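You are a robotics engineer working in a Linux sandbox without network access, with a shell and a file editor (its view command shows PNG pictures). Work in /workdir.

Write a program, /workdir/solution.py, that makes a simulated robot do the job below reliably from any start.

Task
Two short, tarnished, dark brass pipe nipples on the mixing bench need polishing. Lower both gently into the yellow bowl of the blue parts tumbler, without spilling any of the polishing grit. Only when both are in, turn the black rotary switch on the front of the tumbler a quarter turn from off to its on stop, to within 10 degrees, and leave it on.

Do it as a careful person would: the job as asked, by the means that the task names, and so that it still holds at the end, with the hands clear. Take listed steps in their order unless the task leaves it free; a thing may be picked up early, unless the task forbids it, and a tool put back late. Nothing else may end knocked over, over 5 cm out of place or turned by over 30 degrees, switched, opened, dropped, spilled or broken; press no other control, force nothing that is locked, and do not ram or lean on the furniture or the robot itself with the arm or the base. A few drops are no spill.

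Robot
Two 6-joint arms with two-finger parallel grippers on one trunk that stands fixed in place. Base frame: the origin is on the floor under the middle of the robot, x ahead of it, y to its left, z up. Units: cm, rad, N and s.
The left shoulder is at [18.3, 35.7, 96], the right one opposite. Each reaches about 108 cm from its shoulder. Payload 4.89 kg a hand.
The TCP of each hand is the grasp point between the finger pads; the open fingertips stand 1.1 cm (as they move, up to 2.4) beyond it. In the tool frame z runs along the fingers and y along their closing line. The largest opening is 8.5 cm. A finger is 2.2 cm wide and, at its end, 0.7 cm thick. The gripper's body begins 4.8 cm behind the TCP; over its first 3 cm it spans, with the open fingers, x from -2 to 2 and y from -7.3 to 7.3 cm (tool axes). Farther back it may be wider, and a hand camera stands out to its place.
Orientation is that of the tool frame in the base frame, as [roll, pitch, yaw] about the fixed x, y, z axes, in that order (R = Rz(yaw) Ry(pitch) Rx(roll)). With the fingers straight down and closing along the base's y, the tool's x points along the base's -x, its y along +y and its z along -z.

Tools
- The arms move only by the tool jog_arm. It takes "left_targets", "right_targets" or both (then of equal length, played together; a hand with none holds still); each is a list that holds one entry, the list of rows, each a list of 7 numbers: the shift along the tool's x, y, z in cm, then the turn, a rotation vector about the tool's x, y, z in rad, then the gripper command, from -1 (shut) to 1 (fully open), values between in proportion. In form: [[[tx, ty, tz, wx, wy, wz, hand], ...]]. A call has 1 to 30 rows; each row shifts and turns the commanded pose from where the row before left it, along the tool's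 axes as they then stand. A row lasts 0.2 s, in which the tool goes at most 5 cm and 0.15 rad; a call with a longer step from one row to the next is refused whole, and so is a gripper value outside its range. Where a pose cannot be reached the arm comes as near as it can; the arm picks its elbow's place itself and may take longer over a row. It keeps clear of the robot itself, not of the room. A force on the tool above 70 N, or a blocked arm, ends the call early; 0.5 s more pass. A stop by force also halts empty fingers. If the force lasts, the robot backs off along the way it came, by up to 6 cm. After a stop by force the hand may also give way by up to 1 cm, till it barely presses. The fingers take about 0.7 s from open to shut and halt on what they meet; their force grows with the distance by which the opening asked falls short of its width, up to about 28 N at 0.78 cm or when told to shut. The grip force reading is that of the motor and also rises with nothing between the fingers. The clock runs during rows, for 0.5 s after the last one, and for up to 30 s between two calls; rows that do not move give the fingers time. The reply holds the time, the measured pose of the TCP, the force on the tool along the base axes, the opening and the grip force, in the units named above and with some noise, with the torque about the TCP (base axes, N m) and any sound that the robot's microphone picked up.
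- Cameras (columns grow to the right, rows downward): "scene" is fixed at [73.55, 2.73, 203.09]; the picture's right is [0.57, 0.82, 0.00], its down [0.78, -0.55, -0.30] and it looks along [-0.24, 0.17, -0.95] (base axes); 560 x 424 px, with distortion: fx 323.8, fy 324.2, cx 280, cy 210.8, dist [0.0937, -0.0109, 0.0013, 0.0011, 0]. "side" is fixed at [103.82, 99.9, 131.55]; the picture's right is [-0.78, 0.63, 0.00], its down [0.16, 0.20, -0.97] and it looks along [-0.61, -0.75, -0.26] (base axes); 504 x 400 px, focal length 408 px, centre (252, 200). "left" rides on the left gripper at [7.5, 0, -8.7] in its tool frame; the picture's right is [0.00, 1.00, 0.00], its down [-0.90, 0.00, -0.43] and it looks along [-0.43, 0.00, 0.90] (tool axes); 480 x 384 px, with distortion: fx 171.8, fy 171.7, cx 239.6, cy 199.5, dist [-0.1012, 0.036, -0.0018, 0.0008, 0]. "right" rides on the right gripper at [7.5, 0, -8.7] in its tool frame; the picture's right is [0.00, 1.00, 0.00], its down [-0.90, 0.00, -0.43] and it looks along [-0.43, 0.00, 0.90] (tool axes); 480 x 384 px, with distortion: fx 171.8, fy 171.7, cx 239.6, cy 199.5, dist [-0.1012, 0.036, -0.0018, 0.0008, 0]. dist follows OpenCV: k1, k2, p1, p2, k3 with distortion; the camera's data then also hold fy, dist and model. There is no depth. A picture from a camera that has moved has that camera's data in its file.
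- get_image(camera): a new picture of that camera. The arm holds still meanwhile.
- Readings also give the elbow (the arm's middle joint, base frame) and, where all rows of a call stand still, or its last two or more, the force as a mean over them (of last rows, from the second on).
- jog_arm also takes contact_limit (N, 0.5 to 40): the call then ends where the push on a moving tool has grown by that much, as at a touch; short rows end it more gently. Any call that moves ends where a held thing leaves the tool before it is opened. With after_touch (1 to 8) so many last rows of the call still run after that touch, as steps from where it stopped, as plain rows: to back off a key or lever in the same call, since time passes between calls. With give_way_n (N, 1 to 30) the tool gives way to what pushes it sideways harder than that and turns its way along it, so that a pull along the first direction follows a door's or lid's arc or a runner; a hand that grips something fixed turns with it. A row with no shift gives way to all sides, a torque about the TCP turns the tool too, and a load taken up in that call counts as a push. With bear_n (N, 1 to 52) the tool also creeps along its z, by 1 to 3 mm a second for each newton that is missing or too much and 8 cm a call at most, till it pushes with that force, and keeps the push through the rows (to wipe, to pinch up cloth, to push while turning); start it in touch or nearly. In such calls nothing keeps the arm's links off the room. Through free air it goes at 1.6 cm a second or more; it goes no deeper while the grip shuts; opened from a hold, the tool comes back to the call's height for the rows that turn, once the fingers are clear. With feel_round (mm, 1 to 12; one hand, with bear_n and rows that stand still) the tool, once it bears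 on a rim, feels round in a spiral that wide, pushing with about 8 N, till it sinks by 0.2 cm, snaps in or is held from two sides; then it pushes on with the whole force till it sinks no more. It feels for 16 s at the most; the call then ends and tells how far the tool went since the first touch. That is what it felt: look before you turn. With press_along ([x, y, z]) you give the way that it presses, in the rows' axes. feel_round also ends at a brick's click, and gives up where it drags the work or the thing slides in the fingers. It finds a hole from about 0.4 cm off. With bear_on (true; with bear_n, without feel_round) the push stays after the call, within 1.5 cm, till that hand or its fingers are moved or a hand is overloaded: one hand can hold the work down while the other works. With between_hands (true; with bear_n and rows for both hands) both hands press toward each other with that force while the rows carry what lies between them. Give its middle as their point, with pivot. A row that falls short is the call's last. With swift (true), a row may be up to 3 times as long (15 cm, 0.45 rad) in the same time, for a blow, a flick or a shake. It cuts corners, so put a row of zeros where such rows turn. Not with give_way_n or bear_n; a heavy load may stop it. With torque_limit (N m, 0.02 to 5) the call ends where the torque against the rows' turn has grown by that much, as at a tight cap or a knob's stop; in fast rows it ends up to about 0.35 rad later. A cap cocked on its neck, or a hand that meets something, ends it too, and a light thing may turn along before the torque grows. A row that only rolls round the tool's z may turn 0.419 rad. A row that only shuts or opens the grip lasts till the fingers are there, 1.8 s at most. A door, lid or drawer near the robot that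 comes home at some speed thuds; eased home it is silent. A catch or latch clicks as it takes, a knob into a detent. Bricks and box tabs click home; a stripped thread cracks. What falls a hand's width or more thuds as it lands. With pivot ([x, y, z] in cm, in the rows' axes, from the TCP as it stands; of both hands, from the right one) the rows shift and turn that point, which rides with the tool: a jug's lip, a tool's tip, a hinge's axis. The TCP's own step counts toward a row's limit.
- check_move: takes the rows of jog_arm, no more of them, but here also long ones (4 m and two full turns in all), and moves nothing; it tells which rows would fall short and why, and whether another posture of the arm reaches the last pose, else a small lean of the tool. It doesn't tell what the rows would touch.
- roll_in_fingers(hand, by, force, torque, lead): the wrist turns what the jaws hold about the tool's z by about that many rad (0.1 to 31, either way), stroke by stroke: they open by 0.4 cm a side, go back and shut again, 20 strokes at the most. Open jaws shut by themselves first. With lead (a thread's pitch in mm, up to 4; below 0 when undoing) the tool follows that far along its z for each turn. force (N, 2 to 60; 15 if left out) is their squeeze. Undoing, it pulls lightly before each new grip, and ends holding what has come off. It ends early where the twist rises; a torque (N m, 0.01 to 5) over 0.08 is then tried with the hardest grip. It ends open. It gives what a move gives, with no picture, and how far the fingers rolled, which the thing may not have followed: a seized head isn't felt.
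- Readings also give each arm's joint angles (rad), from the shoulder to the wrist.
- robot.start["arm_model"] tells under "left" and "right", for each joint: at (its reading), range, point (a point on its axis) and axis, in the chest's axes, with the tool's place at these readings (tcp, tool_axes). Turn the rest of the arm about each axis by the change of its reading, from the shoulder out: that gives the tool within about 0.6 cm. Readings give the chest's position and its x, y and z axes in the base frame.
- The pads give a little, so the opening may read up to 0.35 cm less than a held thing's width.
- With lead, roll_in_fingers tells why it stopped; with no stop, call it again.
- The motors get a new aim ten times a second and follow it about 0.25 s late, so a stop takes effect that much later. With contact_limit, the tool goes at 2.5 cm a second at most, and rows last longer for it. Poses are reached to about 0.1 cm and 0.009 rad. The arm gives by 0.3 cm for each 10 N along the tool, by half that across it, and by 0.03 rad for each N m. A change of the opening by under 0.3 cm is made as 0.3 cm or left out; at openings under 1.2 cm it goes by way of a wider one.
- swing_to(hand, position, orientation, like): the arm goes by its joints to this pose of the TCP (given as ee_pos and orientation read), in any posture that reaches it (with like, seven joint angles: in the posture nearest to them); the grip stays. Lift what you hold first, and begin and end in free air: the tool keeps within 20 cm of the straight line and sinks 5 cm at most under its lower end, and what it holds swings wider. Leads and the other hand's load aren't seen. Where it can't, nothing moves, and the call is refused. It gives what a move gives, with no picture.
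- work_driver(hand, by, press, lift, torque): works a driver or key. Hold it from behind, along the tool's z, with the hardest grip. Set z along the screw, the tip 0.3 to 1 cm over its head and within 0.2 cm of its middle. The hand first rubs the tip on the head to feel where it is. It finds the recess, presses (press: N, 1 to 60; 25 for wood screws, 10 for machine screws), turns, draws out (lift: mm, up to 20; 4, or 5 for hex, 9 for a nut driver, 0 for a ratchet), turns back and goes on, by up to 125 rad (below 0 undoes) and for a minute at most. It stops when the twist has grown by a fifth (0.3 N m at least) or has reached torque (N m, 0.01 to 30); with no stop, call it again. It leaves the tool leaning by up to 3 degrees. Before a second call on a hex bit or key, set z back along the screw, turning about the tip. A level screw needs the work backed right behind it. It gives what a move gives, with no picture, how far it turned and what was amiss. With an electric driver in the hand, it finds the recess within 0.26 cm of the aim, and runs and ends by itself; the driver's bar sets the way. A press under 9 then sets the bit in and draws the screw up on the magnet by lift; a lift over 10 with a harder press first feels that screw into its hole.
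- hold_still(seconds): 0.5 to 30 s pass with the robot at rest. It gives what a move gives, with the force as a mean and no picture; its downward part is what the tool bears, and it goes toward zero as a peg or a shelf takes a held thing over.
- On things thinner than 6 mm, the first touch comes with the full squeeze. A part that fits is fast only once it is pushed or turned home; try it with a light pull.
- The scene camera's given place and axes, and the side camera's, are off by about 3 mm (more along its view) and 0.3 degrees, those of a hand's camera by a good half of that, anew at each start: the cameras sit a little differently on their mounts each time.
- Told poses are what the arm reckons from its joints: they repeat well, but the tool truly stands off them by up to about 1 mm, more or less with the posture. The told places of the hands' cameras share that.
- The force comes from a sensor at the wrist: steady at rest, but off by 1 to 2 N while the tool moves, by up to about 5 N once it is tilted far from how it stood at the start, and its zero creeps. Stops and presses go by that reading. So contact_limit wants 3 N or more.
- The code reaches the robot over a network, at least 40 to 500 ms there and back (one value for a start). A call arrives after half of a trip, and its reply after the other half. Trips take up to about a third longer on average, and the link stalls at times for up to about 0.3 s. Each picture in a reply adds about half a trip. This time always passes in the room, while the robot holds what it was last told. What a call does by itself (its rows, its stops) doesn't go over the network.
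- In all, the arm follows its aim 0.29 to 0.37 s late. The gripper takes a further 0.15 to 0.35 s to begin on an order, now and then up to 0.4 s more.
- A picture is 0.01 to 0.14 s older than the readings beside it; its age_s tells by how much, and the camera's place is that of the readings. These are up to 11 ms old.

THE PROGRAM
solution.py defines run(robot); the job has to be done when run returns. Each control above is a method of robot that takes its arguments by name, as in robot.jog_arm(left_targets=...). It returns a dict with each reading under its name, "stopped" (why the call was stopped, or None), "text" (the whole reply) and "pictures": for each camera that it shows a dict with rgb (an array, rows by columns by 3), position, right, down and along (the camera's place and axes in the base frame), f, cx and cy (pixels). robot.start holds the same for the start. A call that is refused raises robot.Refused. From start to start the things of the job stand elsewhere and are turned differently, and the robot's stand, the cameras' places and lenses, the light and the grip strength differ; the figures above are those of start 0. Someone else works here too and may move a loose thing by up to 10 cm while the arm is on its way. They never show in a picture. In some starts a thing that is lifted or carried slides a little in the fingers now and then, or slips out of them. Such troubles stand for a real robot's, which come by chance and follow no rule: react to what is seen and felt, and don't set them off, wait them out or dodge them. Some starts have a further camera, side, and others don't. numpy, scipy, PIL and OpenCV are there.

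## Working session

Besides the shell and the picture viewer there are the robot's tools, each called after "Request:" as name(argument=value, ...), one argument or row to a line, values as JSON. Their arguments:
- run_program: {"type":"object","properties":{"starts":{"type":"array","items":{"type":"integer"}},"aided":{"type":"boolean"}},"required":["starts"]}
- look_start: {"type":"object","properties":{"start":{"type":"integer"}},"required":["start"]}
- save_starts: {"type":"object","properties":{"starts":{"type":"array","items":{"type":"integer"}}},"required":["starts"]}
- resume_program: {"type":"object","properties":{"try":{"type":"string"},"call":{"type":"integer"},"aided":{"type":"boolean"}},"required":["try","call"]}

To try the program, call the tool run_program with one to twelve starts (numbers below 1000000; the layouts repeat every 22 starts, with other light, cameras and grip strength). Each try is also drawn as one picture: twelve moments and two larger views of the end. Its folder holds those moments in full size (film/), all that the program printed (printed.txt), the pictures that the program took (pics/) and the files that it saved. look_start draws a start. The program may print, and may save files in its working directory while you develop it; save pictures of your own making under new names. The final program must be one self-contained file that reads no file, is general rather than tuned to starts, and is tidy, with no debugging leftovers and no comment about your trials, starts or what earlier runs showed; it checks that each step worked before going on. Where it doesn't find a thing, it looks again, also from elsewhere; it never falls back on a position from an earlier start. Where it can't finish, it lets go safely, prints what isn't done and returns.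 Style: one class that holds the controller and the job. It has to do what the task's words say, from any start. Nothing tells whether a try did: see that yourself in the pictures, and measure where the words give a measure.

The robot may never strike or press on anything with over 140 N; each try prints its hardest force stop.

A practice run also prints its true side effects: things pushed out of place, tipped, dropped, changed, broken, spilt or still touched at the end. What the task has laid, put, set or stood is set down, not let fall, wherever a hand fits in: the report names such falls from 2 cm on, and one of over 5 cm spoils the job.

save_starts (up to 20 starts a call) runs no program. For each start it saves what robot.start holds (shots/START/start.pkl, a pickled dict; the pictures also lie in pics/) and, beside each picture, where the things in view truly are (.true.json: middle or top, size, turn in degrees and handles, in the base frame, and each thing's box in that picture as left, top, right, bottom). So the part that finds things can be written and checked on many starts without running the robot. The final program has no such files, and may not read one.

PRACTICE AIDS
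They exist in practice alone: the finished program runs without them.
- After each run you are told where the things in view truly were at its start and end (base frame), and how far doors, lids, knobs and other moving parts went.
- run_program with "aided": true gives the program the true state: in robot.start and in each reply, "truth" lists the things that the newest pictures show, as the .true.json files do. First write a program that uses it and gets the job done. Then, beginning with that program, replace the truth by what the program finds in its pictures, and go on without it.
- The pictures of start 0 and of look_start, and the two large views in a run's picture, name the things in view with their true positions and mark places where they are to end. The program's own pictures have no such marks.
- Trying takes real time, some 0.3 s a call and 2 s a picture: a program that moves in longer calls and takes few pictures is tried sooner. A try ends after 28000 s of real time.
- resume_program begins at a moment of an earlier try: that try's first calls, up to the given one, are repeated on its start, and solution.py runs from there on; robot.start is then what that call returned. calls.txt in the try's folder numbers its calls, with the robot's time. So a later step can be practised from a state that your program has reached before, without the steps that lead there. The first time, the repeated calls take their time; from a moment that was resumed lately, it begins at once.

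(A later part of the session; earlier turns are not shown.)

```bash
cd /workdir; cat dev/job.py
```

```text
"""Put two brass nipples into the parts tumbler, then switch the tumbler on.

The left arm does the work and finds everything with its own camera. Lengths are in cm and
angles in degrees. Once the tumbler is found, places are given in its frame: the origin is on
the bench under the middle of the bowl, x runs from the tumbler's front to its back, y to the
left and z up. A pose is a pair of place and tool axes, a nipple a pair of centre and axis.
"""
import itertools

import cv2
import numpy as np
from scipy.spatial import cKDTree
from scipy.spatial.transform import Rotation

UP = np.array([0.0, 0.0, 1.0])


class TumblerJob:
    """Controller for the left arm and its camera, and the steps of the job."""

    BENCH_HEIGHT = 88.0
    RIM_HEIGHT = 16.9
    GRIT_HEIGHT = 11.5
    TRAVEL_HEIGHT = 23.5
    KNOB = np.array([-12.15, -5.5, 4.0])

    # Boxes to keep clear of, each as its lowest and its highest corner.
    FIXTURES = np.array([
        [[-10, -9.6, 0], [10, 9.6, 10]],            # housing
        [[-8.6, -8.6, 10], [-7.9, 8.6, 17]],        # the four walls of the bowl
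        [[7.9, -8.6, 10], [8.6, 8.6, 17]],
        [[-8.6, -8.6, 10], [8.6, -7.9, 17]],
        [[-8.6, 7.9, 10], [8.6, 8.6, 17]],
        [[-12.7, -6.8, 2.7], [-10, -4.2, 5.3]],     # knob
        [[21, -200, -90], [60, 200, 150]],          # wall
        [[3, 7, 35], [22, 200, 150]],               # parts drawers
        [[5, -70, 26], [22, -24, 150]],             # first aid cabinet
    ])
    CLUTTER_LAYER = np.array([[[-39, -22, -5], [22, 200, 8]]])
    SCALE_BODY = np.array([[[-19.8, -15, -5], [14.5, 15, 6.3]]])
    TIN_WALLS = np.array([[[-6.1, -8.1, -5], [-5.6, 8.1, 7]], [[5.6, -8.1, -5], [6.1, 8.1, 7]],
                          [[-6.1, -8.1, -5], [6.1, -7.6, 7]], [[-6.1, 7.6, -5], [6.1, 8.1, 7]]])

    # Where the camera should be for a survey of the bench, and what it should look at.
    SURVEY = np.array([
        [[-27, -14, 38], [-23, -10, 0]], [[-43, -12, 38], [-34, -10, 0]], [[-43, 7, 38], [-35, 7, 0]],
        [[-43, 26, 38], [-35, 24, 0]], [[-27, 30, 38], [-22, 30, 0]], [[-27, 9, 38], [-23, 10, 0]],
        [[-14, 20, 38], [-2, 22, 0]],
    ], float)
    BOWL_VIEWS = np.array([
        [[-14, 9, 38], [0, 0, 13]], [[-20, 0, 42], [0, 0, 13]], [[-14, -9, 38], [0, 0, 13]],
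    ], float)
    OVERVIEW = np.array([[-32, -3, 46], [-14, 0, 5]], float)

    PARKING = np.array([30.0, -27.0, 137.0])
    CAMERA = np.array([7.5, 0.0, -8.7])
    FULL_OPENING = 8.52

    def __init__(self, robot):
        self.robot = robot
        self.state = robot.start
        self.opening = self.FULL_OPENING
        self.origin, self.axes = np.zeros(3), np.eye(3)
        self.mount_error = np.zeros(3)
        self.bench_tone = None
        self.empty_bowl = []
        self.clutter = []
        self.nipples = []
        self.tried_grasps = []
        self.lifted_from = None
        self.undone = ['the nipples are not both in the bowl', 'the tumbler is not switched on']

    # ---- Geometry

    @staticmethod
    def turn(axis, angle):
        return Rotation.from_euler(axis, angle, degrees=True).as_matrix()

    @staticmethod
    def attitude(heading, lean, roll=0):
        """Tool axes with the fingers down, leaning toward the heading, and the camera behind."""
        return Rotation.from_euler('ZYZ', [heading, 180 - lean, -roll], degrees=True).as_matrix()

    @staticmethod
    def direction(heading):
        return np.array([np.cos(np.radians(heading)), np.sin(np.radians(heading)), 0.0])

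    @staticmethod
    def elevation(sine):
        return np.degrees(np.arcsin(min(abs(sine), 1)))

    @staticmethod
    def grid(xs, ys, z):
        return np.dstack([*np.meshgrid(xs, ys, indexing='ij'), np.full((len(xs), len(ys)), z)])

    @staticmethod
    def shifted(pose, shift):
        return pose[0] + shift, pose[1]

    def local(self, points):
        return (np.asarray(points) - self.origin) @ self.axes

    def move_frame(self, shift, turn):
        self.origin, self.axes = self.origin + self.axes @ shift, self.axes @ turn

    def tool(self, hand='left'):
        axes = Rotation.from_euler('xyz', self.state[hand + '_orientation']).as_matrix()
        return self.local(self.state[hand + '_ee_pos']), self.axes.T @ axes

    def foot(self):
        return self.local(self.arm_model('left')[0][0])

    def bearing(self, point):
        """Heading from the foot of the left arm to a point."""
        x, y, _ = point - self.foot()
        return np.degrees(np.arctan2(y, x))

    @staticmethod
    def ground(points):
        """Height of what lies under the points: the bench or the tumbler's base plate."""
        return 0.7 * (np.abs(points[..., :2]).max(-1) < 13.4)

    def in_bowl(self, nipple):
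        return np.abs(nipple[0][:2]).max() < 7.5 and nipple[0][2] > self.GRIT_HEIGHT - 1

    # ---- Arm model and clearance

    def arm_model(self, hand):
        """Joint points, joint axes, reference angles and tool pose, in the base frame."""
        model = self.robot.start['arm_model'][hand]
        chest = np.array(self.robot.start['chest axes'])
        offset = np.array(self.robot.start['chest position'])
        used = np.linalg.norm(model['axis'], axis=1) > 0.5
        points = np.array(model['point'])[used] @ chest + offset
        axes = np.array(model['axis'])[used] @ chest
        tool = np.array(model['tcp']) @ chest + offset, (np.array(model['tool_axes']) @ chest).T
        return points, axes, np.array(model['at'])[used], tool

    def joints(self, hand):
        return np.delete(self.state[hand + '_joint angles'], 2)

    def forward(self, hand, angles):
        """Joint points, joint axes, tool place and tool axes for each row of joint angles."""
        points, axes, reference, (tcp, tool_axes) = self.arm_model(hand)
        turn, shift = np.tile(np.eye(3), (len(angles), 1, 1)), np.zeros((len(angles), 3))
        moved_points, moved_axes = [], []
        for point, axis, change in zip(points, axes, (angles - reference).T):
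            moved_points.append(turn @ point + shift)
            moved_axes.append(turn @ axis)
            turn = turn @ Rotation.from_rotvec(np.outer(change, axis)).as_matrix()
            shift = moved_points[-1] - turn @ point
        return (self.local(np.stack(moved_points, 1)), np.stack(moved_axes, 1) @ self.axes,
                self.local(turn @ tcp + shift), self.axes.T @ turn @ tool_axes)

    def inverse(self, places, attitudes):
        """Joint angles of the left arm in its present posture, and whether they reach with ease."""
        angles = np.tile(self.joints('left'), (len(places), 1))
        low = np.array([-2.9, -1.6, 0.25, -1.1, 0.4, -2.9])
        high = np.array([2.9, 1.9, 2.6, 4.7, 2.75, 2.9])
        for _ in range(25):
            points, axes, tcp, tool_axes = self.forward('left', angles)
            twist = Rotation.from_matrix(attitudes @ tool_axes.transpose(0, 2, 1)).as_rotvec()
            error = np.hstack([(places - tcp) / 30, twist])
            jacobian = np.concatenate([np.cross(axes, tcp[:, None] - points) / 30, axes], 2)
            normal = jacobian @ jacobian.transpose(0, 2, 1) + 1e-3 * np.eye(6)
            step = np.linalg.solve(normal, jacobian @ error[..., None])[..., 0]
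            step /= np.maximum(1, np.abs(step).max(1, keepdims=True) / 0.3)
            angles = np.clip(angles + step, low, high)
        swing = Rotation.from_matrix(attitudes @ self.tool()[1].T).magnitude()
        return angles, (np.linalg.norm(error, axis=1) < 0.003) & (swing < 2.85)

    def link_spheres(self, hand, angles):
        """Centres of spheres, 6 cm in radius, that cover the arm from the shoulder on."""
        points, _, tcp, tool_axes = self.forward(hand, angles)
        foot, shoulder, elbow, wrist_1, wrist_2, _ = points.transpose(1, 0, 2)
        chain = [shoulder + 0.25 * (shoulder - foot), shoulder, elbow + shoulder - foot,
                 elbow, wrist_1, wrist_2, tcp - 24.2 * tool_axes[..., 2]]
        return np.stack([a + share * (b - a) for a, b in zip(chain, chain[1:])
                         for share in (0, 0.25, 0.5, 0.75)] + chain[-1:], 1)

    @staticmethod
    def hand_spheres(opening):
        """Rows of x, y, z (tool axes) and radius that cover the gripper and its camera."""
        half = opening / 2
        finger = [(0.6, half + 0.5, z, 0.55) for z in (1.8, 0.7, -0.4)]
        finger += [(0.5, half + 0.65, -1.5, 0.7), (0.6, half + 1.0, -2.4, 0.85), (0.6, half + 2.5, -2.8, 0.85),
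                   (0.7, half / 2 + 4.25, -5.1, 1.0), (0.9, 6.0, -7.5, 1.0)]
        spheres = [(x * a, y * b, z, r) for x, y, z, r in finger for a in (-1, 1) for b in (-1, 1)]
        return np.array(spheres + [(0, -1.8, -7, 2.3), (0, 1.8, -7, 2.3), (0, 0, -12.5, 4.2),
                                   (0, 0, -17, 4.0), (-4, 0, -10, 2.6), (5, 0, -11.7, 1.3),
                                   (8.1, 0, -10, 2.3)])

    @staticmethod
    def box_distance(points, boxes):
        """Distance from each point to the nearest box; below zero inside."""
        x, y, z = np.moveaxis(points, -1, 0)
        nearest = np.inf
        for middle, half in zip(boxes.mean(1), np.ptp(boxes, axis=1) / 2):
            gap = np.array([np.abs(side - m) - h for side, m, h in zip((x, y, z), middle, half)])
            nearest = np.minimum(nearest, np.linalg.norm(np.maximum(gap, 0), axis=0) + np.minimum(gap.max(0), 0))
        return nearest

    @staticmethod
    def nipple_distance(points, nipple):
        centre, axis = nipple
        radial = np.linalg.norm(np.cross(points - centre, axis), axis=-1)
        return np.maximum(radial - 1.7, np.abs((points - centre) @ axis) - 2.5)

    def arm_room(self, places, attitudes):
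        """Room round the arm's links at each pose; minus infinity where it is out of reach."""
        angles, reached = self.inverse(places, attitudes)
        links = self.link_spheres('left', angles)
        other_tcp, other_axes = self.tool('right')
        other = cKDTree(np.vstack([self.link_spheres('right', self.joints('right')[None])[0],
                                   other_tcp - np.outer([3, 10, 17], other_axes[:, 2])]))
        room = np.minimum(self.box_distance(links, np.vstack([self.FIXTURES, self.CLUTTER_LAYER])),
                          other.query(links)[0] - 9).min(1) - 6
        return np.where(reached, np.minimum(room, other.query(places)[0] - 18), -np.inf)

    def hand_room(self, places, attitudes, opening, target):
        """Room round the hand at each pose. Gaps to the ground and the target count for more."""
        points, shut = (places[:, None] + self.hand_spheres(width)[:, :3] @ attitudes.transpose(0, 2, 1)
                        for width in (opening, 4.0))
        radii = self.hand_spheres(opening)[:, 3]
        gaps = [self.box_distance(points, self.FIXTURES) - radii, 5 * (shut[..., 2] - self.ground(points) - radii)]
        gaps += [self.box_distance((points - middle) @ axes, boxes) - radii for middle, axes, boxes in self.clutter]
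        gaps += [(self.nipple_distance(points, nipple) - radii) * (2 if nipple is target else 1)
                 for nipple in self.nipples]
        return np.min(gaps, (0, 2))

    def choose(self, options, openings, target=None):
        """The best of several pairs of cost and poses: its poses, its opening and its room."""
        costs, plans = zip(*options)
        places, attitudes = (np.array(column) for column in zip(*itertools.chain(*plans)))
        room = np.minimum(self.arm_room(places, attitudes),
                          [self.hand_room(places, attitudes, opening, target) for opening in openings])
        room = room.reshape(len(openings), len(plans), -1).min(2)
        worth = np.minimum(room, 2) + 3 * np.minimum(room - 0.5, 0) - costs
        width, best = np.unravel_index(np.argmax(worth), worth.shape)
        return plans[best], openings[width], room[width, best]

    # ---- Planning

    def plan_view(self, camera, target):
        """A pose with the camera near the given place and the target clear of the fingers."""
        options = []
        for x, y in itertools.product((-12, -6, 0, 6, 12), (-16, -8, 0)):
            place = camera + [x, y, 0]
            if np.linalg.norm((place - self.foot())[:2]) < 25:
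                continue
            for offset, lean in itertools.product(range(-50, 51, 25), (-10, 0, 10, 20, 30)):
                axes = self.attitude(self.bearing(place) + offset, lean)
                behind, beside, depth = (target - place) @ axes
                cost = 0.05 * np.hypot(x, y) + 1.5 * abs(behind / depth + 0.09) + 0.5 * abs(beside / depth)
                options.append((cost + 0.006 * abs(offset), [(place - axes @ self.CAMERA, axes)]))
        if options:
            (pose,), _, room = self.choose(options, [self.FULL_OPENING])
            if room > 0.5:
                return pose
        return None

    def grasp_options(self, nipple, shifts):
        """Costs and poses for grips across or along the nipple, shifted along the tool's x and up."""
        centre, axis = nipple
        bearing = self.bearing(centre)
        gate = np.array([min(centre[0], -6), centre[1]])
        gate = np.r_[gate * min(1, 15 / np.abs(gate).max()), self.TRAVEL_HEIGHT]
        tried = [line for place, line in self.tried_grasps if np.linalg.norm(place - centre) < 2.5]
        for offset, lean, roll in itertools.product(range(-90, 91, 15), (0, 10, 20, 27, 34, 42), range(-105, 106, 15)):
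            axes = self.attitude(bearing + offset, lean, roll)
            skew = self.elevation(axes[:, 1] @ axis)
            if abs(offset + roll) > 105 or 28 < skew < 66:
                continue
            cost = 0.03 * min(skew, 90 - skew) + 0.7 * (skew > 45) + 0.003 * abs(offset) + 0.005 * abs(roll)
            cost += 0.01 * abs(lean - 20) + sum(abs(axes[:, 1] @ line) > 0.95 for line in tried)
            for slide, rise in shifts:
                grip = centre - 1.3 * axes[:, 2] + slide * axes[:, 0] + rise * (1 + abs(axis[2])) * UP
                hover = grip + 8.8 * UP
                places = gate, (gate + hover) / 2, hover, grip + 3 * UP, grip
                yield cost + 0.6 * abs(slide) + rise, [(place, axes) for place in places]

    def plan_grasp(self, nipple):
        """Poses from beside the bowl down to a grip on the nipple, their opening and their room."""
        for shifts in [(0, 0)], list(itertools.product((-0.7, 0, 0.7), (0, 0.5))):
            poses, opening, room = self.choose(self.grasp_options(nipple, shifts), [6.2, 5.4, 4.6, 7.4], nipple)
            if room > 1.5:
                break
        return poses, opening, room

    def plan_release(self, held, opening):
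        """Poses that bring a nipple, given in tool axes, down to the grit, and their room.

        A nipple on its end could topple once the bowl shakes, so the last two poses ease it onto
        its side with a fingertip.
        """
        centre, axis = held
        bearing = self.bearing(np.zeros(3))
        uprightness = self.elevation(self.tool()[1][2] @ axis)
< truncated lines 299-548 >
...entre, max(sides, key=lambda axes: axes[:, 0] @ self.direction(self.bearing(centre))))
        return quality[0] > 0.4

    def refine_tumbler(self, views, spread):
        """Correct the frame from several views; True if they show the tumbler and its labels."""
        maps = [self.tumbler_maps(view) for view in views]
        shift, turn, body = self.fit(self.tumbler_shape(), views, maps, np.zeros(3), np.eye(3),
                                     spread * np.array([1, 1, 1, 0, 0, 2]))
        shift, turn, labels = self.fit(self.label_shape(), views, maps, shift, turn, [0.3, 0.3, 0.3, 0, 0, 0])
        self.move_frame(shift, turn)
        return body.max() > 0.6 and labels.max() > 0.1

    def calibrate(self, views):
        """Measure how the camera sits on its mount from the fingers, and the colour of the bench."""
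        light = np.max([view['tones'][..., 2] for view in views], 0)
        background = self.ramp(light, np.median(light[:220]) - 0.55, 0.35)
        place, axes = self.tool()
        seen, _, quality = self.fit(self.finger_shape(), views[-1:], [np.dstack([-background, background])],
                                    place, axes, [0.3, 0.3, 0.3, 0, 0, 0])
        if quality[0] > 0.4:
            self.mount_error = self.lens(views[-1])[1] @ (place - seen)
        bench = self.grid(np.arange(-38, -14), np.arange(-19, 26), 0.0)
        tones = [self.sample(view, view['tones'], bench)[self.sample(view, view['clear'], bench) > 0.99]
                 for view in views]
        self.bench_tone = np.median(np.vstack(tones), 0)

    def find_box(self, views, size, height, headings, boxes):
        """Add a thing to the clutter where the views agree on a level rectangle, its top edge."""
        pitch = 0.25
        plane = self.grid(np.arange(-50, 22, pitch), np.arange(-26, 66, pitch), height)
        edges, count = [], 0
        for view in views:
            light = self.sample(view, view['tones'], plane)[..., 2]
            clear = cv2.erode(self.sample(view, view['clear'], plane), np.ones((5, 5))) > 0.99
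            slope = cv2.Sobel(light, -1, 1, 0) + 1j * cv2.Sobel(light, -1, 0, 1)
            edges.append(clear * slope ** 2 / (np.abs(slope) ** 2 + 0.16))
            count = count + clear
        agreement = (np.abs(sum(edges)) ** 2 - (np.abs(edges) ** 2).sum(0)) / np.maximum(count * (count - 1), 2)
        agreement = cv2.GaussianBlur(np.clip(agreement, -0.3, 0.3), (0, 0), 0.8)
        for middle, axes, taken in [(np.zeros(3), np.eye(3), self.FIXTURES[:1] * 1.2)] + self.clutter:
            agreement[self.box_distance((plane - middle) @ axes, taken) < 1.5] = -0.05
        matches = []
        for heading in headings:
            corners = cv2.boxPoints(((90, 90), np.array(size[::-1]) / pitch, -heading)).round().astype(np.int32)
            outline = cv2.polylines(np.zeros((181, 181), np.float32), [corners], True, 1)
            match = cv2.filter2D(agreement, -1, outline / outline.sum(), borderType=cv2.BORDER_CONSTANT)
            cell = np.unravel_index(np.argmax(match), match.shape)
            matches.append((match[cell], plane[cell] - height * UP, self.turn('z', heading)))
        quality, middle, axes = max(matches, key=lambda match: match[0])
        if quality > 0.07:
            self.clutter.append((middle, axes, boxes))

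    def settled(self, centre, axis):
        """A nipple that stands or lies on the ground, set exactly on it; any other as it is."""
        ground = self.ground(centre)
        if abs(axis[2]) > 0.85 and centre[2] < ground + 3.4:
            return np.r_[centre[:2], ground + 2.5], UP
        if abs(axis[2]) < 0.5 and centre[2] < ground + 2.3:
            return np.r_[centre[:2], np.clip(centre[2], 1.7, ground + 1.9)], axis * (1 - UP) / np.hypot(*axis[:2])
        return centre, axis

    def find_nipples(self, views, maps, space, spread):
        """Up to two nipples near a grid of places, standing or lying, on which at least two views agree."""
        shape = self.nipple_shape()
        turns = np.array([np.eye(3)] + [self.attitude(heading, 90) for heading in range(0, 180, 30)])
        found = []
        for _ in range(2):
            votes = sum(self.sample(view, cv2.GaussianBlur(np.maximum(image[..., 0], 0), (0, 0), 3), space)
                        for view, image in zip(views, maps))
            fits = []
            for _ in range(4):
                spot = space[np.unravel_index(np.argmax(votes), votes.shape)]
                votes[np.linalg.norm(space - spot, axis=-1) < 4] = 0
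                sums, _ = self.evidence(shape, views, maps, np.tile(spot, (len(turns), 1)), turns)
                for turn in turns[[0, 1 + np.argmax(np.maximum(sums, 0).sum(0)[1:])]]:
                    fits.append(self.fit(shape, views, maps, spot, turn, spread))
            centre, turn, quality = max(fits, key=lambda fit: fit[2].sum())
            if np.sort(quality)[-2] < 0.27 or np.linalg.norm(space - centre, axis=-1).min() > 3:
                break
            found.append(self.settled(centre, turn[:, 2]))
            for view, image in zip(views, maps):
                covered = self.silhouette(view, centre + 1.1 * shape[:, :3] @ turn.T)
                image[covered] = np.minimum(image[covered], 0)
        return found

    def still_there(self, nipple):
        """Whether a new picture shows the top of the nipple at its place."""
        view = self.look()
        centre, axis = nipple
        turn = Rotation.align_vectors([axis], [UP])[0].as_matrix()
        shape = self.nipple_shape()
        top = shape[shape[:, :3] @ turn[2] > 0.9]
        sums, angles = self.evidence(top, [view], [self.nipple_maps(view)], centre[None], turn[None])
        return sums.item() > 0.1 * angles.item()

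    def knob_angle(self):
        """How far the knob is turned from off, read from its pointer."""
        face = self.KNOB - [0.5, 0, 0]
        disc = face + 0.9 * np.roll(self.grid(np.linspace(-1, 1, 25), np.linspace(-0.3, 1, 17), 0), 1, -1)
        for lookout in (0, 7), (15, 4), (-15, 4):
            self.move(self.knob_pose(*lookout))
            view = self.look()
            light = view['tones'][..., 2].copy()
            dark, bright = np.percentile(self.sample(view, light, disc), [40, 98])
            white = self.ramp(light, 0.4 * dark + 0.6 * bright, 0.4 * (bright - dark) + 0.01)
            fits = [self.fit(self.pointer_shape(), [view], [np.dstack([-white, white])], face,
                             self.turn('x', angle), [0, 0.08, 0.08, 10, 0, 0]) for angle in (-45, 0, 45)]
            _, turn, quality = max(fits, key=lambda fit: fit[2][0])
            if bright - dark > 0.25 and quality[0] > 0.25:
                return 45 + np.degrees(np.arctan2(turn[2, 1], turn[1, 1]))
        raise RuntimeError("the switch's pointer could not be seen")

    # ---- The job

    def find_tumbler(self):
        """Spot the tumbler from the scene camera, or else from the hand, and confirm it from near by."""
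        lookouts = [(np.array([42.0, y, 135.0]), self.attitude(heading, 25)) for y, heading in ((45, -15), (15, -25))]
        for lookout in [None] + lookouts:
            if lookout:
                self.move(lookout)
            first = self.look('left' if lookout else 'scene')
            pose = self.spot_tumbler(first) and self.plan_view(*self.OVERVIEW)
            if pose and self.move(pose) and self.refine_tumbler([first, self.look()], 1.0):
                return
            self.origin, self.axes = np.zeros(3), np.eye(3)
        raise RuntimeError('the tumbler was not found')

    def tour(self, poses):
        """Views from those of the poses that the hand can get to, each with its pose in the base frame."""
        self.opening = self.FULL_OPENING
        return [dict(self.look(), pose=(self.origin + self.axes @ pose[0], self.axes @ pose[1]))
                for pose in poses if pose and self.move(pose)]

    def survey(self, shift):
        """Look over the whole bench and into the bowl, and note the nipples and the clutter."""
        views = self.tour([self.plan_view(camera + shift, target) for camera, target in self.SURVEY])
        if len(views) < 3:
            raise RuntimeError('the hand could not get a view of the bench')
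        if not self.empty_bowl:
            self.empty_bowl = bowl_views = self.tour([self.plan_view(*view) for view in self.BOWL_VIEWS])
            self.calibrate(views + bowl_views)
            if not self.refine_tumbler(views + bowl_views, 0.5):
                raise RuntimeError('the tumbler was not seen from near by')
        else:
            bowl_views = self.tour([(self.local(view['pose'][0]), self.axes.T @ view['pose'][1])
                                    for view in self.empty_bowl])
        if len(bowl_views) < max(len(self.empty_bowl), 2):
            raise RuntimeError('the hand could not get a view into the bowl')
        views += bowl_views
        self.clutter = []
        self.find_box(views, (11.8, 15.8), 7.0, range(-90, 90, 3), self.TIN_WALLS)
        self.find_box(views, (26, 28.6), 6.2, range(-30, 31, 3), self.SCALE_BODY)
        bench = np.vstack([self.grid(np.arange(-46, 22), np.arange(-26, 54), z) for z in (2, 5, 8)])
        bowl = self.grid(np.arange(-6, 6.5, 0.5), np.arange(-6, 6.5, 0.5), self.GRIT_HEIGHT + 1.9)
        maps = list(map(self.nipple_maps, views))
        self.nipples = self.find_nipples(views, maps, bench, [0.7, 0.7, 0.7, 12, 12, 12])
        maps = list(map(self.cover_maps, bowl_views, self.empty_bowl))
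        self.nipples += self.find_nipples(bowl_views, maps, bowl, [0.7, 0.7, 0, 0, 0, 12])

    def pick(self, nipple):
        """Grip a nipple and lift it to beside the bowl; returns it in tool axes, or None on a miss."""
        (gate, _, hover, _, grip), self.opening, room = self.plan_grasp(nipple)
        centre, axis = nipple
        self.tried_grasps.append((centre, grip[1][:, 1]))
        if room < -1 or not self.move(gate, hover) or not self.still_there(nipple):
            return None
        if not self.move(grip, contact_limit=5):
            self.move(self.shifted(self.tool(), 0.5 * UP))
        if np.linalg.norm(self.tool()[0] - grip[0]) > 1 + abs(axis[2]):
            return None
        width = self.opening
        self.set_opening(0)
        if not self.holds():
            self.set_opening(width)
            return None
        self.lifted_from = place, axes = self.tool()
        self.nipples = [other for other in self.nipples if other is not nipple]
        self.move(hover, gate, step=3)
        held_axis = axis @ axes
        if abs(held_axis[1]) < 0.7:
            held_axis[1] = 0
        held = (centre - place) @ axes * [1, 0, 1], held_axis / np.linalg.norm(held_axis)
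        return held if self.holds() else None

    def lower_into_bowl(self, held):
        """Lower the held nipple till it meets the grit and let go; True if that came about."""
        opening = self.state['left_opening'] + 1.4
        for _ in range(3):
            (over, near, down, top, tipped), room = self.plan_release(held, opening)
            if room < -0.5 or not self.move(over, step=3):
                return False
            if self.move(near, step=1.5, contact_limit=4):
                self.move(self.shifted(down, -1.5 * UP), step=0.25, contact_limit=3)
            if not self.holds():
                return False
            place, axes = self.tool()
            if place[2] < down[0][2] + 1.8:
                self.set_opening(opening)
                self.move(top, tipped, step=0.4, contact_limit=6)
                return self.move(self.shifted(self.tool(), 2 * UP), over, step=1.5)
            self.nipples.append((down[0] + axes @ held[0], UP))
            self.move(over, step=1.5)
        return False

    def let_go(self):
        """Set a nipple that is still held back where it was, and draw the hand up."""
        if self.holds():
            self.rise()
            place, axes = self.lifted_from
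            self.move((np.r_[min(place[0], -6), place[1], self.TRAVEL_HEIGHT], axes), (place + 8 * UP, axes), step=2)
            self.move((place - UP, axes), step=0.4, contact_limit=3)
            self.set_opening(self.state['left_opening'] + 1.4)
        self.rise()

    def load_bowl(self):
        """Bring nipples into the bowl one by one, till a survey shows both there."""
        lowered = 0
        shifts = itertools.cycle(np.array([[4, 6, 4], [-4, -6, -3], [6, -4, 0]]))
        shift = np.zeros(3)
        for _ in range(20):
            self.survey(shift)
            outside = [nipple for nipple in self.nipples if not self.in_bowl(nipple)]
            inside = len(self.nipples) - len(outside)
            both_seen = inside == 2 and (lowered >= 2 or not outside)
            one_hides_the_other = inside == 1 and lowered >= 2 and not outside and shift.any()
            if both_seen or one_hides_the_other:
                return
            held = outside and self.pick(min(outside, key=self.order))
            if held and self.lower_into_bowl(held):
                lowered += 1
            shift = np.zeros(3) if outside else next(shifts)
            self.let_go()
        raise RuntimeError('a nipple could not be found or brought into the bowl')

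    def order(self, nipple):
        """Nipples that gave less trouble come first, and of those the nearer."""
        return sum(np.linalg.norm(place - nipple[0]) < 2.5 for place, _ in self.tried_grasps), nipple[0][0]

    def switch_on(self):
        """Turn the knob in strokes, the last one a little beyond its stop, and read its pointer."""
        self.opening = 4.6
        if not self.move(self.knob_pose(0, 21), self.knob_pose(0, 7)):
            raise RuntimeError('the hand could not get to the switch')
        angle = self.knob_angle()
        for _ in range(5):
            before, half = angle, np.clip(98 - angle, 10, 48) / 2
            self.move(self.knob_pose(-half, 4))
            if self.move(self.knob_pose(-half), step=0.6, contact_limit=6):
                self.set_opening(0)
                self.move(*[self.knob_pose(roll) for roll in np.linspace(-half, half, 13)[1:]])
                self.set_opening(4.6)
            place, axes = self.tool()
            self.move((place - 5 * axes[:, 2], axes), step=1.5)
            angle = self.knob_angle()
            if angle > 84 or (angle > 80 and angle - before < half):
                return
        raise RuntimeError('the switch did not reach its on stop')

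    def run(self):
        try:
            self.move((self.PARKING, self.tool('right')[1]), hand='right')
            self.find_tumbler()
            for step in self.load_bowl, self.switch_on:
                step()
                self.undone.pop(0)
            print('Done: both nipples are in the bowl and the tumbler is on.')
        except Exception as reason:
            print(f'Not done: {" and ".join(self.undone)}, because {reason}.')
        self.let_go()


def run(robot):
    TumblerJob(robot).run()
```

```bash
cd /workdir; sed -n 296,552p dev/job.py; cp dev/job.py solution.py; python -c "import solution"; rm -rf __pycache__
```

```text
        centre, axis = held
        bearing = self.bearing(np.zeros(3))
        uprightness = self.elevation(self.tool()[1][2] @ axis)
        nudges = (-3.6, 3.6) if uprightness > 45 else (0,)
        others = [nipple for nipple in self.nipples if self.in_bowl(nipple)]
        options = []
        for side, offset, lean, nudge in itertools.product(range(0, 360, 45), range(-45, 46, 15),
                                                           (0, 10, 20, 27, 34), nudges):
            axes = self.attitude(bearing + offset, lean)
            line = axes @ axis
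            height = self.GRIT_HEIGHT + 2.5 * abs(line[2]) + 1.6 * np.hypot(*line[:2])
            spot = 3.3 * self.direction(side) + height * UP
            rest = spot + 1.1 * nudge * axes[:, 1]
            cost = sum(max(0, 4.2 - self.nipple_distance(place, other)) for place in (spot, rest) for other in others)
            cost += max(0, np.abs(rest[:2]).max() - 4.2) + 0.1 * (6.6 - spot[0] - rest[0])
            cost += 0.003 * abs(offset) + 0.04 * abs(self.elevation(line[2]) - uprightness)
            down = spot - axes @ centre
            top = np.r_[spot[:2], self.GRIT_HEIGHT + 4.1] - 2.2 * axes[:, 2]
            over = np.array([min(down[0], 1), down[1], self.TRAVEL_HEIGHT])
            places = over, down + 2.5 * UP, down, top, top + nudge * axes[:, 1]
            options.append((cost, [(place, axes) for place in places]))
        poses, _, room = self.choose(options, [opening])
        return poses, room

    def knob_pose(self, roll, back=0.0):
        """The fingertips round the knob from above, rolled about its axis, or drawn back from it."""
        axes = self.turn('x', roll) @ self.attitude(0, 18)
        return self.KNOB - axes @ [-0.1, 0, 1.1 + back], axes

    # ---- Motion

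    def jog(self, rows, hand='left', **limits):
        """Play rows of shifts and turns; returns why they were stopped, or None."""
        grip = 2 * self.opening / self.FULL_OPENING - 1 if hand == 'left' else 1
        rows = [[*map(float, row), grip] for row in rows]
        for first in range(0, len(rows), 30):
            self.state = self.robot.jog_arm(**{hand + '_targets': [rows[first:first + 30]]}, **limits)
            if self.state['stopped']:
                return self.state['stopped']
        return None

    def move(self, *poses, hand='left', step=4.0, **limits):
        """Take a hand through the poses in steps of at most so many cm; True if it arrived."""
        rows = []
        for (start, axes), (end, end_axes) in zip([self.tool(hand), *poses], poses):
            twist = Rotation.from_matrix(axes.T @ end_axes).as_rotvec()
            count = int(max(np.linalg.norm(end - start) / step, np.linalg.norm(twist) / 0.14)) + 1
            for share in np.r_[0.5, np.ones(count - 1), 0.5] if count > 2 else np.ones(count):
                rows.append(np.r_[axes.T @ (end - start), twist] * share / count)
                axes = axes @ Rotation.from_rotvec(twist * share / count).as_matrix()
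        stopped = self.jog(rows + [np.zeros(6)], hand, **limits)
        return not stopped and np.linalg.norm(self.tool(hand)[0] - poses[-1][0]) < 0.7

    def set_opening(self, opening, **limits):
        self.opening = min(opening, self.FULL_OPENING)
        self.jog([np.zeros(6)], **limits)

    def holds(self):
        """Whether the shut fingers have a nipple between them, crosswise or lengthwise."""
        self.state = self.robot.hold_still(seconds=0.5)
        return self.opening == 0 and 2.7 < self.state['left_opening'] < 5.9

    def rise(self):
        """Draw the hand up out of whatever it is in, to the height at which it travels."""
        place, axes = self.tool()
        if place[2] < self.TRAVEL_HEIGHT - 1:
            clear = place + min(7, self.TRAVEL_HEIGHT - place[2]) * UP
            back = clear + axes[:, 2] * (self.TRAVEL_HEIGHT - clear[2]) / axes[2, 2]
            self.move((clear, axes), (back, axes), step=2)

    # ---- Pictures

    def look(self, camera='left'):
        """A picture, its tones (log yellowness, greenness, lightness) and where it is clear of the fingers."""
        picture = self.robot.get_image(camera=camera)['pictures'][camera]
        return self.developed(picture, self.opening if camera == 'left' else None)

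    @staticmethod
    def developed(picture, opening):
        red, green, blue = cv2.split(np.log(cv2.GaussianBlur(picture['rgb'].astype(np.float32), (0, 0), 0.7) + 4))
        clear = np.ones_like(red)
        if opening is not None:
            gap = int(6.5 * opening)
            clear[220:] = 0
            clear[:300, 240 - gap:240 + gap] = 1
        return dict(picture, tones=np.dstack([green - blue, green - red, green]), clear=clear)

    def lens(self, view):
        """Place of a view's camera, and rows of its right, down and along."""
        axes = np.array([view['right'], view['down'], view['along']]) @ self.axes
        return self.local(view['position']) + self.mount_error @ axes, axes

    def pixels(self, view, points):
        """Columns and rows at which a view shows the points."""
        camera, axes = self.lens(view)
        x, y, depth = np.moveaxis(((points - camera) @ axes.T).astype(np.float32), -1, 0)
        x, y = (np.clip(side / np.maximum(depth, 1e-3), -2, 2) for side in (x, y))
        k1, k2, p1, p2, k3 = map(float, view.get('dist', np.zeros(5)))
        square = x * x + y * y
        gain = 1 + square * (k1 + square * (k2 + square * k3)) + 2 * (p1 * y + p2 * x)
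        return (float(view['cx']) + float(view['f']) * (x * gain + p2 * square),
                float(view['cy']) + float(view.get('fy', view['f'])) * (y * gain + p1 * square))

    def sample(self, view, image, points):
        """Values of a view's image at a 2-D array of points; zero outside the picture."""
        return cv2.remap(image, *self.pixels(view, points), cv2.INTER_LINEAR)

    def silhouette(self, view, points):
        """Mask of the pixels that a convex body with these corners fills."""
        corners = np.column_stack(self.pixels(view, points)).round().astype(np.int32)
        return cv2.fillConvexPoly(np.zeros(view['clear'].shape, np.uint8), cv2.convexHull(corners), 1) > 0

    @staticmethod
    def ramp(values, threshold, width):
        return np.clip((values - threshold) / width, -1, 1).astype(np.float32)

    def tumbler_maps(self, view):
        """How well each pixel fits the bowl, the housing and a label, from -1 to 1."""
        yellow, green, light = cv2.split(view['tones'] - np.median(view['tones'], (0, 1)))
        warmth = yellow - green
        relief = cv2.morphologyEx(light, cv2.MORPH_TOPHAT, np.ones((17, 17)))
        label = np.minimum(self.ramp(relief, 0.3, 0.3), self.ramp(warmth, -0.35, 0.3))
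        maps = np.dstack([self.ramp(warmth, 0.42, 0.15), self.ramp(-warmth, 0.4, 0.2), label])
        return view['clear'][..., None] * maps

    def nipple_maps(self, view):
        """How well each pixel fits a nipple's olive side, brass end and dark bore, from -1 to 1."""
        yellow, green, light = cv2.split(view['tones'] - self.bench_tone)
        outline = self.rounded_square(9.0, 3.0)
        bowl = self.silhouette(view, np.vstack([outline + 10 * UP, outline + self.RIM_HEIGHT * UP]))
        brassy, dark = self.ramp(yellow, 0.22, 0.12), self.ramp(-light, 0.35, 0.25)
        side = np.minimum.reduce([brassy, dark, self.ramp(green, -0.22, 0.06)])
        end = np.maximum(np.minimum(brassy, self.ramp(green, -0.45, 0.1)), self.ramp(light, 0.6, 0.2))
        bore = np.minimum(self.ramp(yellow, 0.1, 0.2), dark)
        return (view['clear'] * ~bowl)[..., None] * np.dstack([side, np.minimum(end, 0.7), np.minimum(bore, 0.7)])

    def cover_maps(self, view, empty):
        """How surely each pixel has lost the pattern of the grit that a view of the empty bowl shows."""
        camera, axes = self.lens(view)
        lens = np.array([[view['f'], 0, view['cx']], [0, view.get('fy', view['f']), view['cy']], [0, 0, 1]])
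        pixels = np.dstack(np.indices(view['clear'].shape, float)[::-1])
        slopes = cv2.undistortPoints(pixels.reshape(-1, 1, 2), lens, np.array(view.get('dist', np.zeros(5))))
        rays = slopes.reshape(pixels.shape) @ axes[:2] + axes[2]
        floor = camera + rays * (self.GRIT_HEIGHT - camera[2]) / np.minimum(rays[..., 2:], -0.01)
        lights = self.sample(empty, empty['tones'], floor)[..., 2], view['tones'][..., 2]
        before, now = (light - cv2.GaussianBlur(light, (0, 0), 2) for light in lights)
        shared, old, new, darkening = (cv2.GaussianBlur(image, (0, 0), 2)
                                       for image in (before * now, before ** 2, now ** 2, lights[0] - lights[1]))
        covered = self.ramp(-shared / (np.maximum(old, new) + 1e-4), -0.36, 0.3)
        side = np.minimum(covered, self.ramp(darkening, 0.05, 0.2))
        on_grit = np.abs(floor[..., :2]).max(-1) < 6.8
        return (view['clear'] * on_grit)[..., None] * np.dstack([side, covered, covered])

    # ---- Shapes: rows of place, outward normal times area, and the map that should fit there

    @staticmethod
    def patch(corner, side, other_side, pitch, kind):
        sides = np.array([side, other_side], float)
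        counts = np.ceil(np.linalg.norm(sides, axis=1) / pitch).astype(int)
        return [np.r_[corner + (np.array(cell) + 0.5) / counts @ sides, np.cross(*sides) / counts.prod(), kind]
                for cell in np.ndindex(*counts)]

    def prism(self, outline, low, high, pitch, kind):
        return [row for a, b in zip(outline, np.roll(outline, -1, 0))
                for row in self.patch(a + low * UP, b - a, (high - low) * UP, pitch, kind)]

    def rounded_square(self, half, radius):
        return np.array([(half - radius) * np.sqrt(2) * self.direction(corner) + radius * self.direction(corner + arc)
                         for corner in (45, 135, 225, 315) for arc in (-45, -15, 15, 45)])

    def tumbler_shape(self):
        rim = self.rounded_square(8.5, 3.0)
        rows = self.prism(rim, 11, self.RIM_HEIGHT, 1.5, 0)
        rows += self.prism(self.rounded_square(9.8, 2.0), 1.5, 10, 2.0, 1)
        for a, b in zip(rim, np.roll(rim, -1, 0)):
            for outer, inner in (1, 0.95), (0.95, 0.88), (0.88, 0.75), (0.75, 0):
                across = (outer + inner) / 2 * (b - a)
                rows += self.patch(inner * (a + b) / 2 - across / 2 + self.RIM_HEIGHT * UP,
                                   (outer - inner) * (a + b) / 2, across, (9, 3), 0)
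        return np.array(rows)

    def label_shape(self):
        """The name plate and the labels "off" and "on" on the tumbler's front."""
        labels = (-2, 8, 7.1, 8.9), (-4.75, -2.45, 5, 6), (-8.45, -6.15, 5, 6)
        return np.vstack([self.patch([-10, right, low], (high - low) * UP, [0, left - right, 0], 0.3, 2)
                          for right, left, low, high in labels])

    def nipple_shape(self):
        circle = np.array([self.direction(angle) for angle in range(0, 360, 20)])
        rows = self.prism(1.52 * circle, -2.5, -0.8, 0.9, 0) + self.prism(1.7 * circle, -0.8, 0.8, 0.9, 0)
        rows += self.prism(1.52 * circle, 0.8, 2.5, 0.9, 0)
        for end, radial in itertools.product((-UP, UP), circle):
            rows += [np.r_[1.28 * radial + 2.5 * end, 0.21 * end, 1], np.r_[0.65 * radial + 2.5 * end, 0.19 * end, 2]]
        return np.array(rows)

    def finger_shape(self):
        """The ends of the open fingers in tool axes, with strips of background beside them."""
        inner, tip = self.FULL_OPENING / 2, 0.87
        finger = np.vstack([self.patch([-1.1, inner, tip], [0, 0, -2], [2.2, 0, 0], 0.15, 0),
                            self.patch([1.1, inner, tip], [0, 0, -0.6], [0, 0.7, 0], 0.15, 0),
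                            self.patch([-1.1, inner, tip], [2.2, 0, 0], [0, 0, 0.6], 0.15, 1),
                            self.patch([-1.1, inner, tip], [-0.6, 0, 0], [0, 0, -2], 0.15, 1),
                            self.patch([1.1, inner, tip], [0, 0.7, 0], [0, 0, 0.6], 0.15, 1)])
        return np.vstack([finger, finger * [1, -1, 1, 1, -1, 1, 1]])

    def pointer_shape(self):
        """The knob's white bar, pointing up from its middle, with the black face on both sides."""
        return np.vstack([self.patch([0, right, 0.15], 0.95 * UP, [0, 0.3, 0], 0.08, kind)
                          for right, kind in ((-0.45, 0), (-0.15, 1), (0.15, 0))])

    # ---- Finding things

    def evidence(self, shape, views, maps, centres, turns):
        """For each view and pose: the fit summed over the solid angle of the shape, and that angle."""
        points = centres[:, None] + shape[:, :3] @ turns.transpose(0, 2, 1)
        normals = shape[:, 3:6] @ turns.transpose(0, 2, 1)
        sums, angles = [], []
        for view, image in zip(views, maps):
            rays = self.lens(view)[0] - points
            filled = np.maximum((normals * rays).sum(-1), 0) / (rays * rays).sum(-1) ** 1.5
            values = self.sample(view, image, points)[:, np.arange(len(shape)), shape[:, 6].astype(int)]
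            sums.append((filled * values).sum(1))
            angles.append(filled.sum(1) + 1e-9)
        return np.array(sums), np.array(angles)

    def fit(self, shape, views, maps, centre, turn, spread):
        """The pose near a given one at which a shape fits best, and each view's mean fit there.

        The spread gives the first steps of the search along and round the three axes. A view in
        which the shape is hidden counts for little.
        """
        chance = np.random.default_rng(0)
        for scale in np.geomspace(1, 0.04, 30):
            steps = np.vstack([np.zeros(6), chance.normal(size=(40, 6)) * spread * scale])
            centres = centre + steps[:, :3]
            turns = Rotation.from_rotvec(steps[:, 3:], degrees=True).as_matrix() @ turn
            sums, angles = self.evidence(shape, views, maps, centres, turns)
            best = np.argmax((np.maximum(sums, 0) + 0.02 * (sums + angles)).sum(0))
            centre, turn = centres[best], turns[best]
        return centre, turn, np.maximum(sums[:, best] / angles[:, best], 0)

    def spot_tumbler(self, view):
        """Set the frame roughly from one view, with the front toward the arm; True if it shows the bowl."""
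        maps = self.tumbler_maps(view)
        plane = self.grid(np.arange(35, 121), np.arange(-60, 81), self.BENCH_HEIGHT + 14)
        warm = np.maximum(self.sample(view, maps, plane)[..., 0], 0)
        match = cv2.blur(warm, (13, 13)) - cv2.blur(warm, (33, 33))
        spot = plane[np.unravel_index(np.argmax(match), match.shape)] - 14 * UP
        fits = [self.fit(self.tumbler_shape(), [view], [maps], spot, self.turn('z', heading), [2, 2, 0, 0, 0, 10])
                for heading in (0, 30, 60)]
        centre, turn, quality = max(fits, key=lambda fit: fit[2][0])
        sides = [turn @ self.turn('z', quarter) for quarter in (0, 90, 180, 270)]
        self.move_frame(centre, max(sides, key=lambda axes: axes[:, 0] @ self.direction(self.bearing(centre))))
        return quality[0] > 0.4

    def refine_tumbler(self, views, spread):
        """Correct the frame from several views; True if they show the tumbler and its labels."""
```

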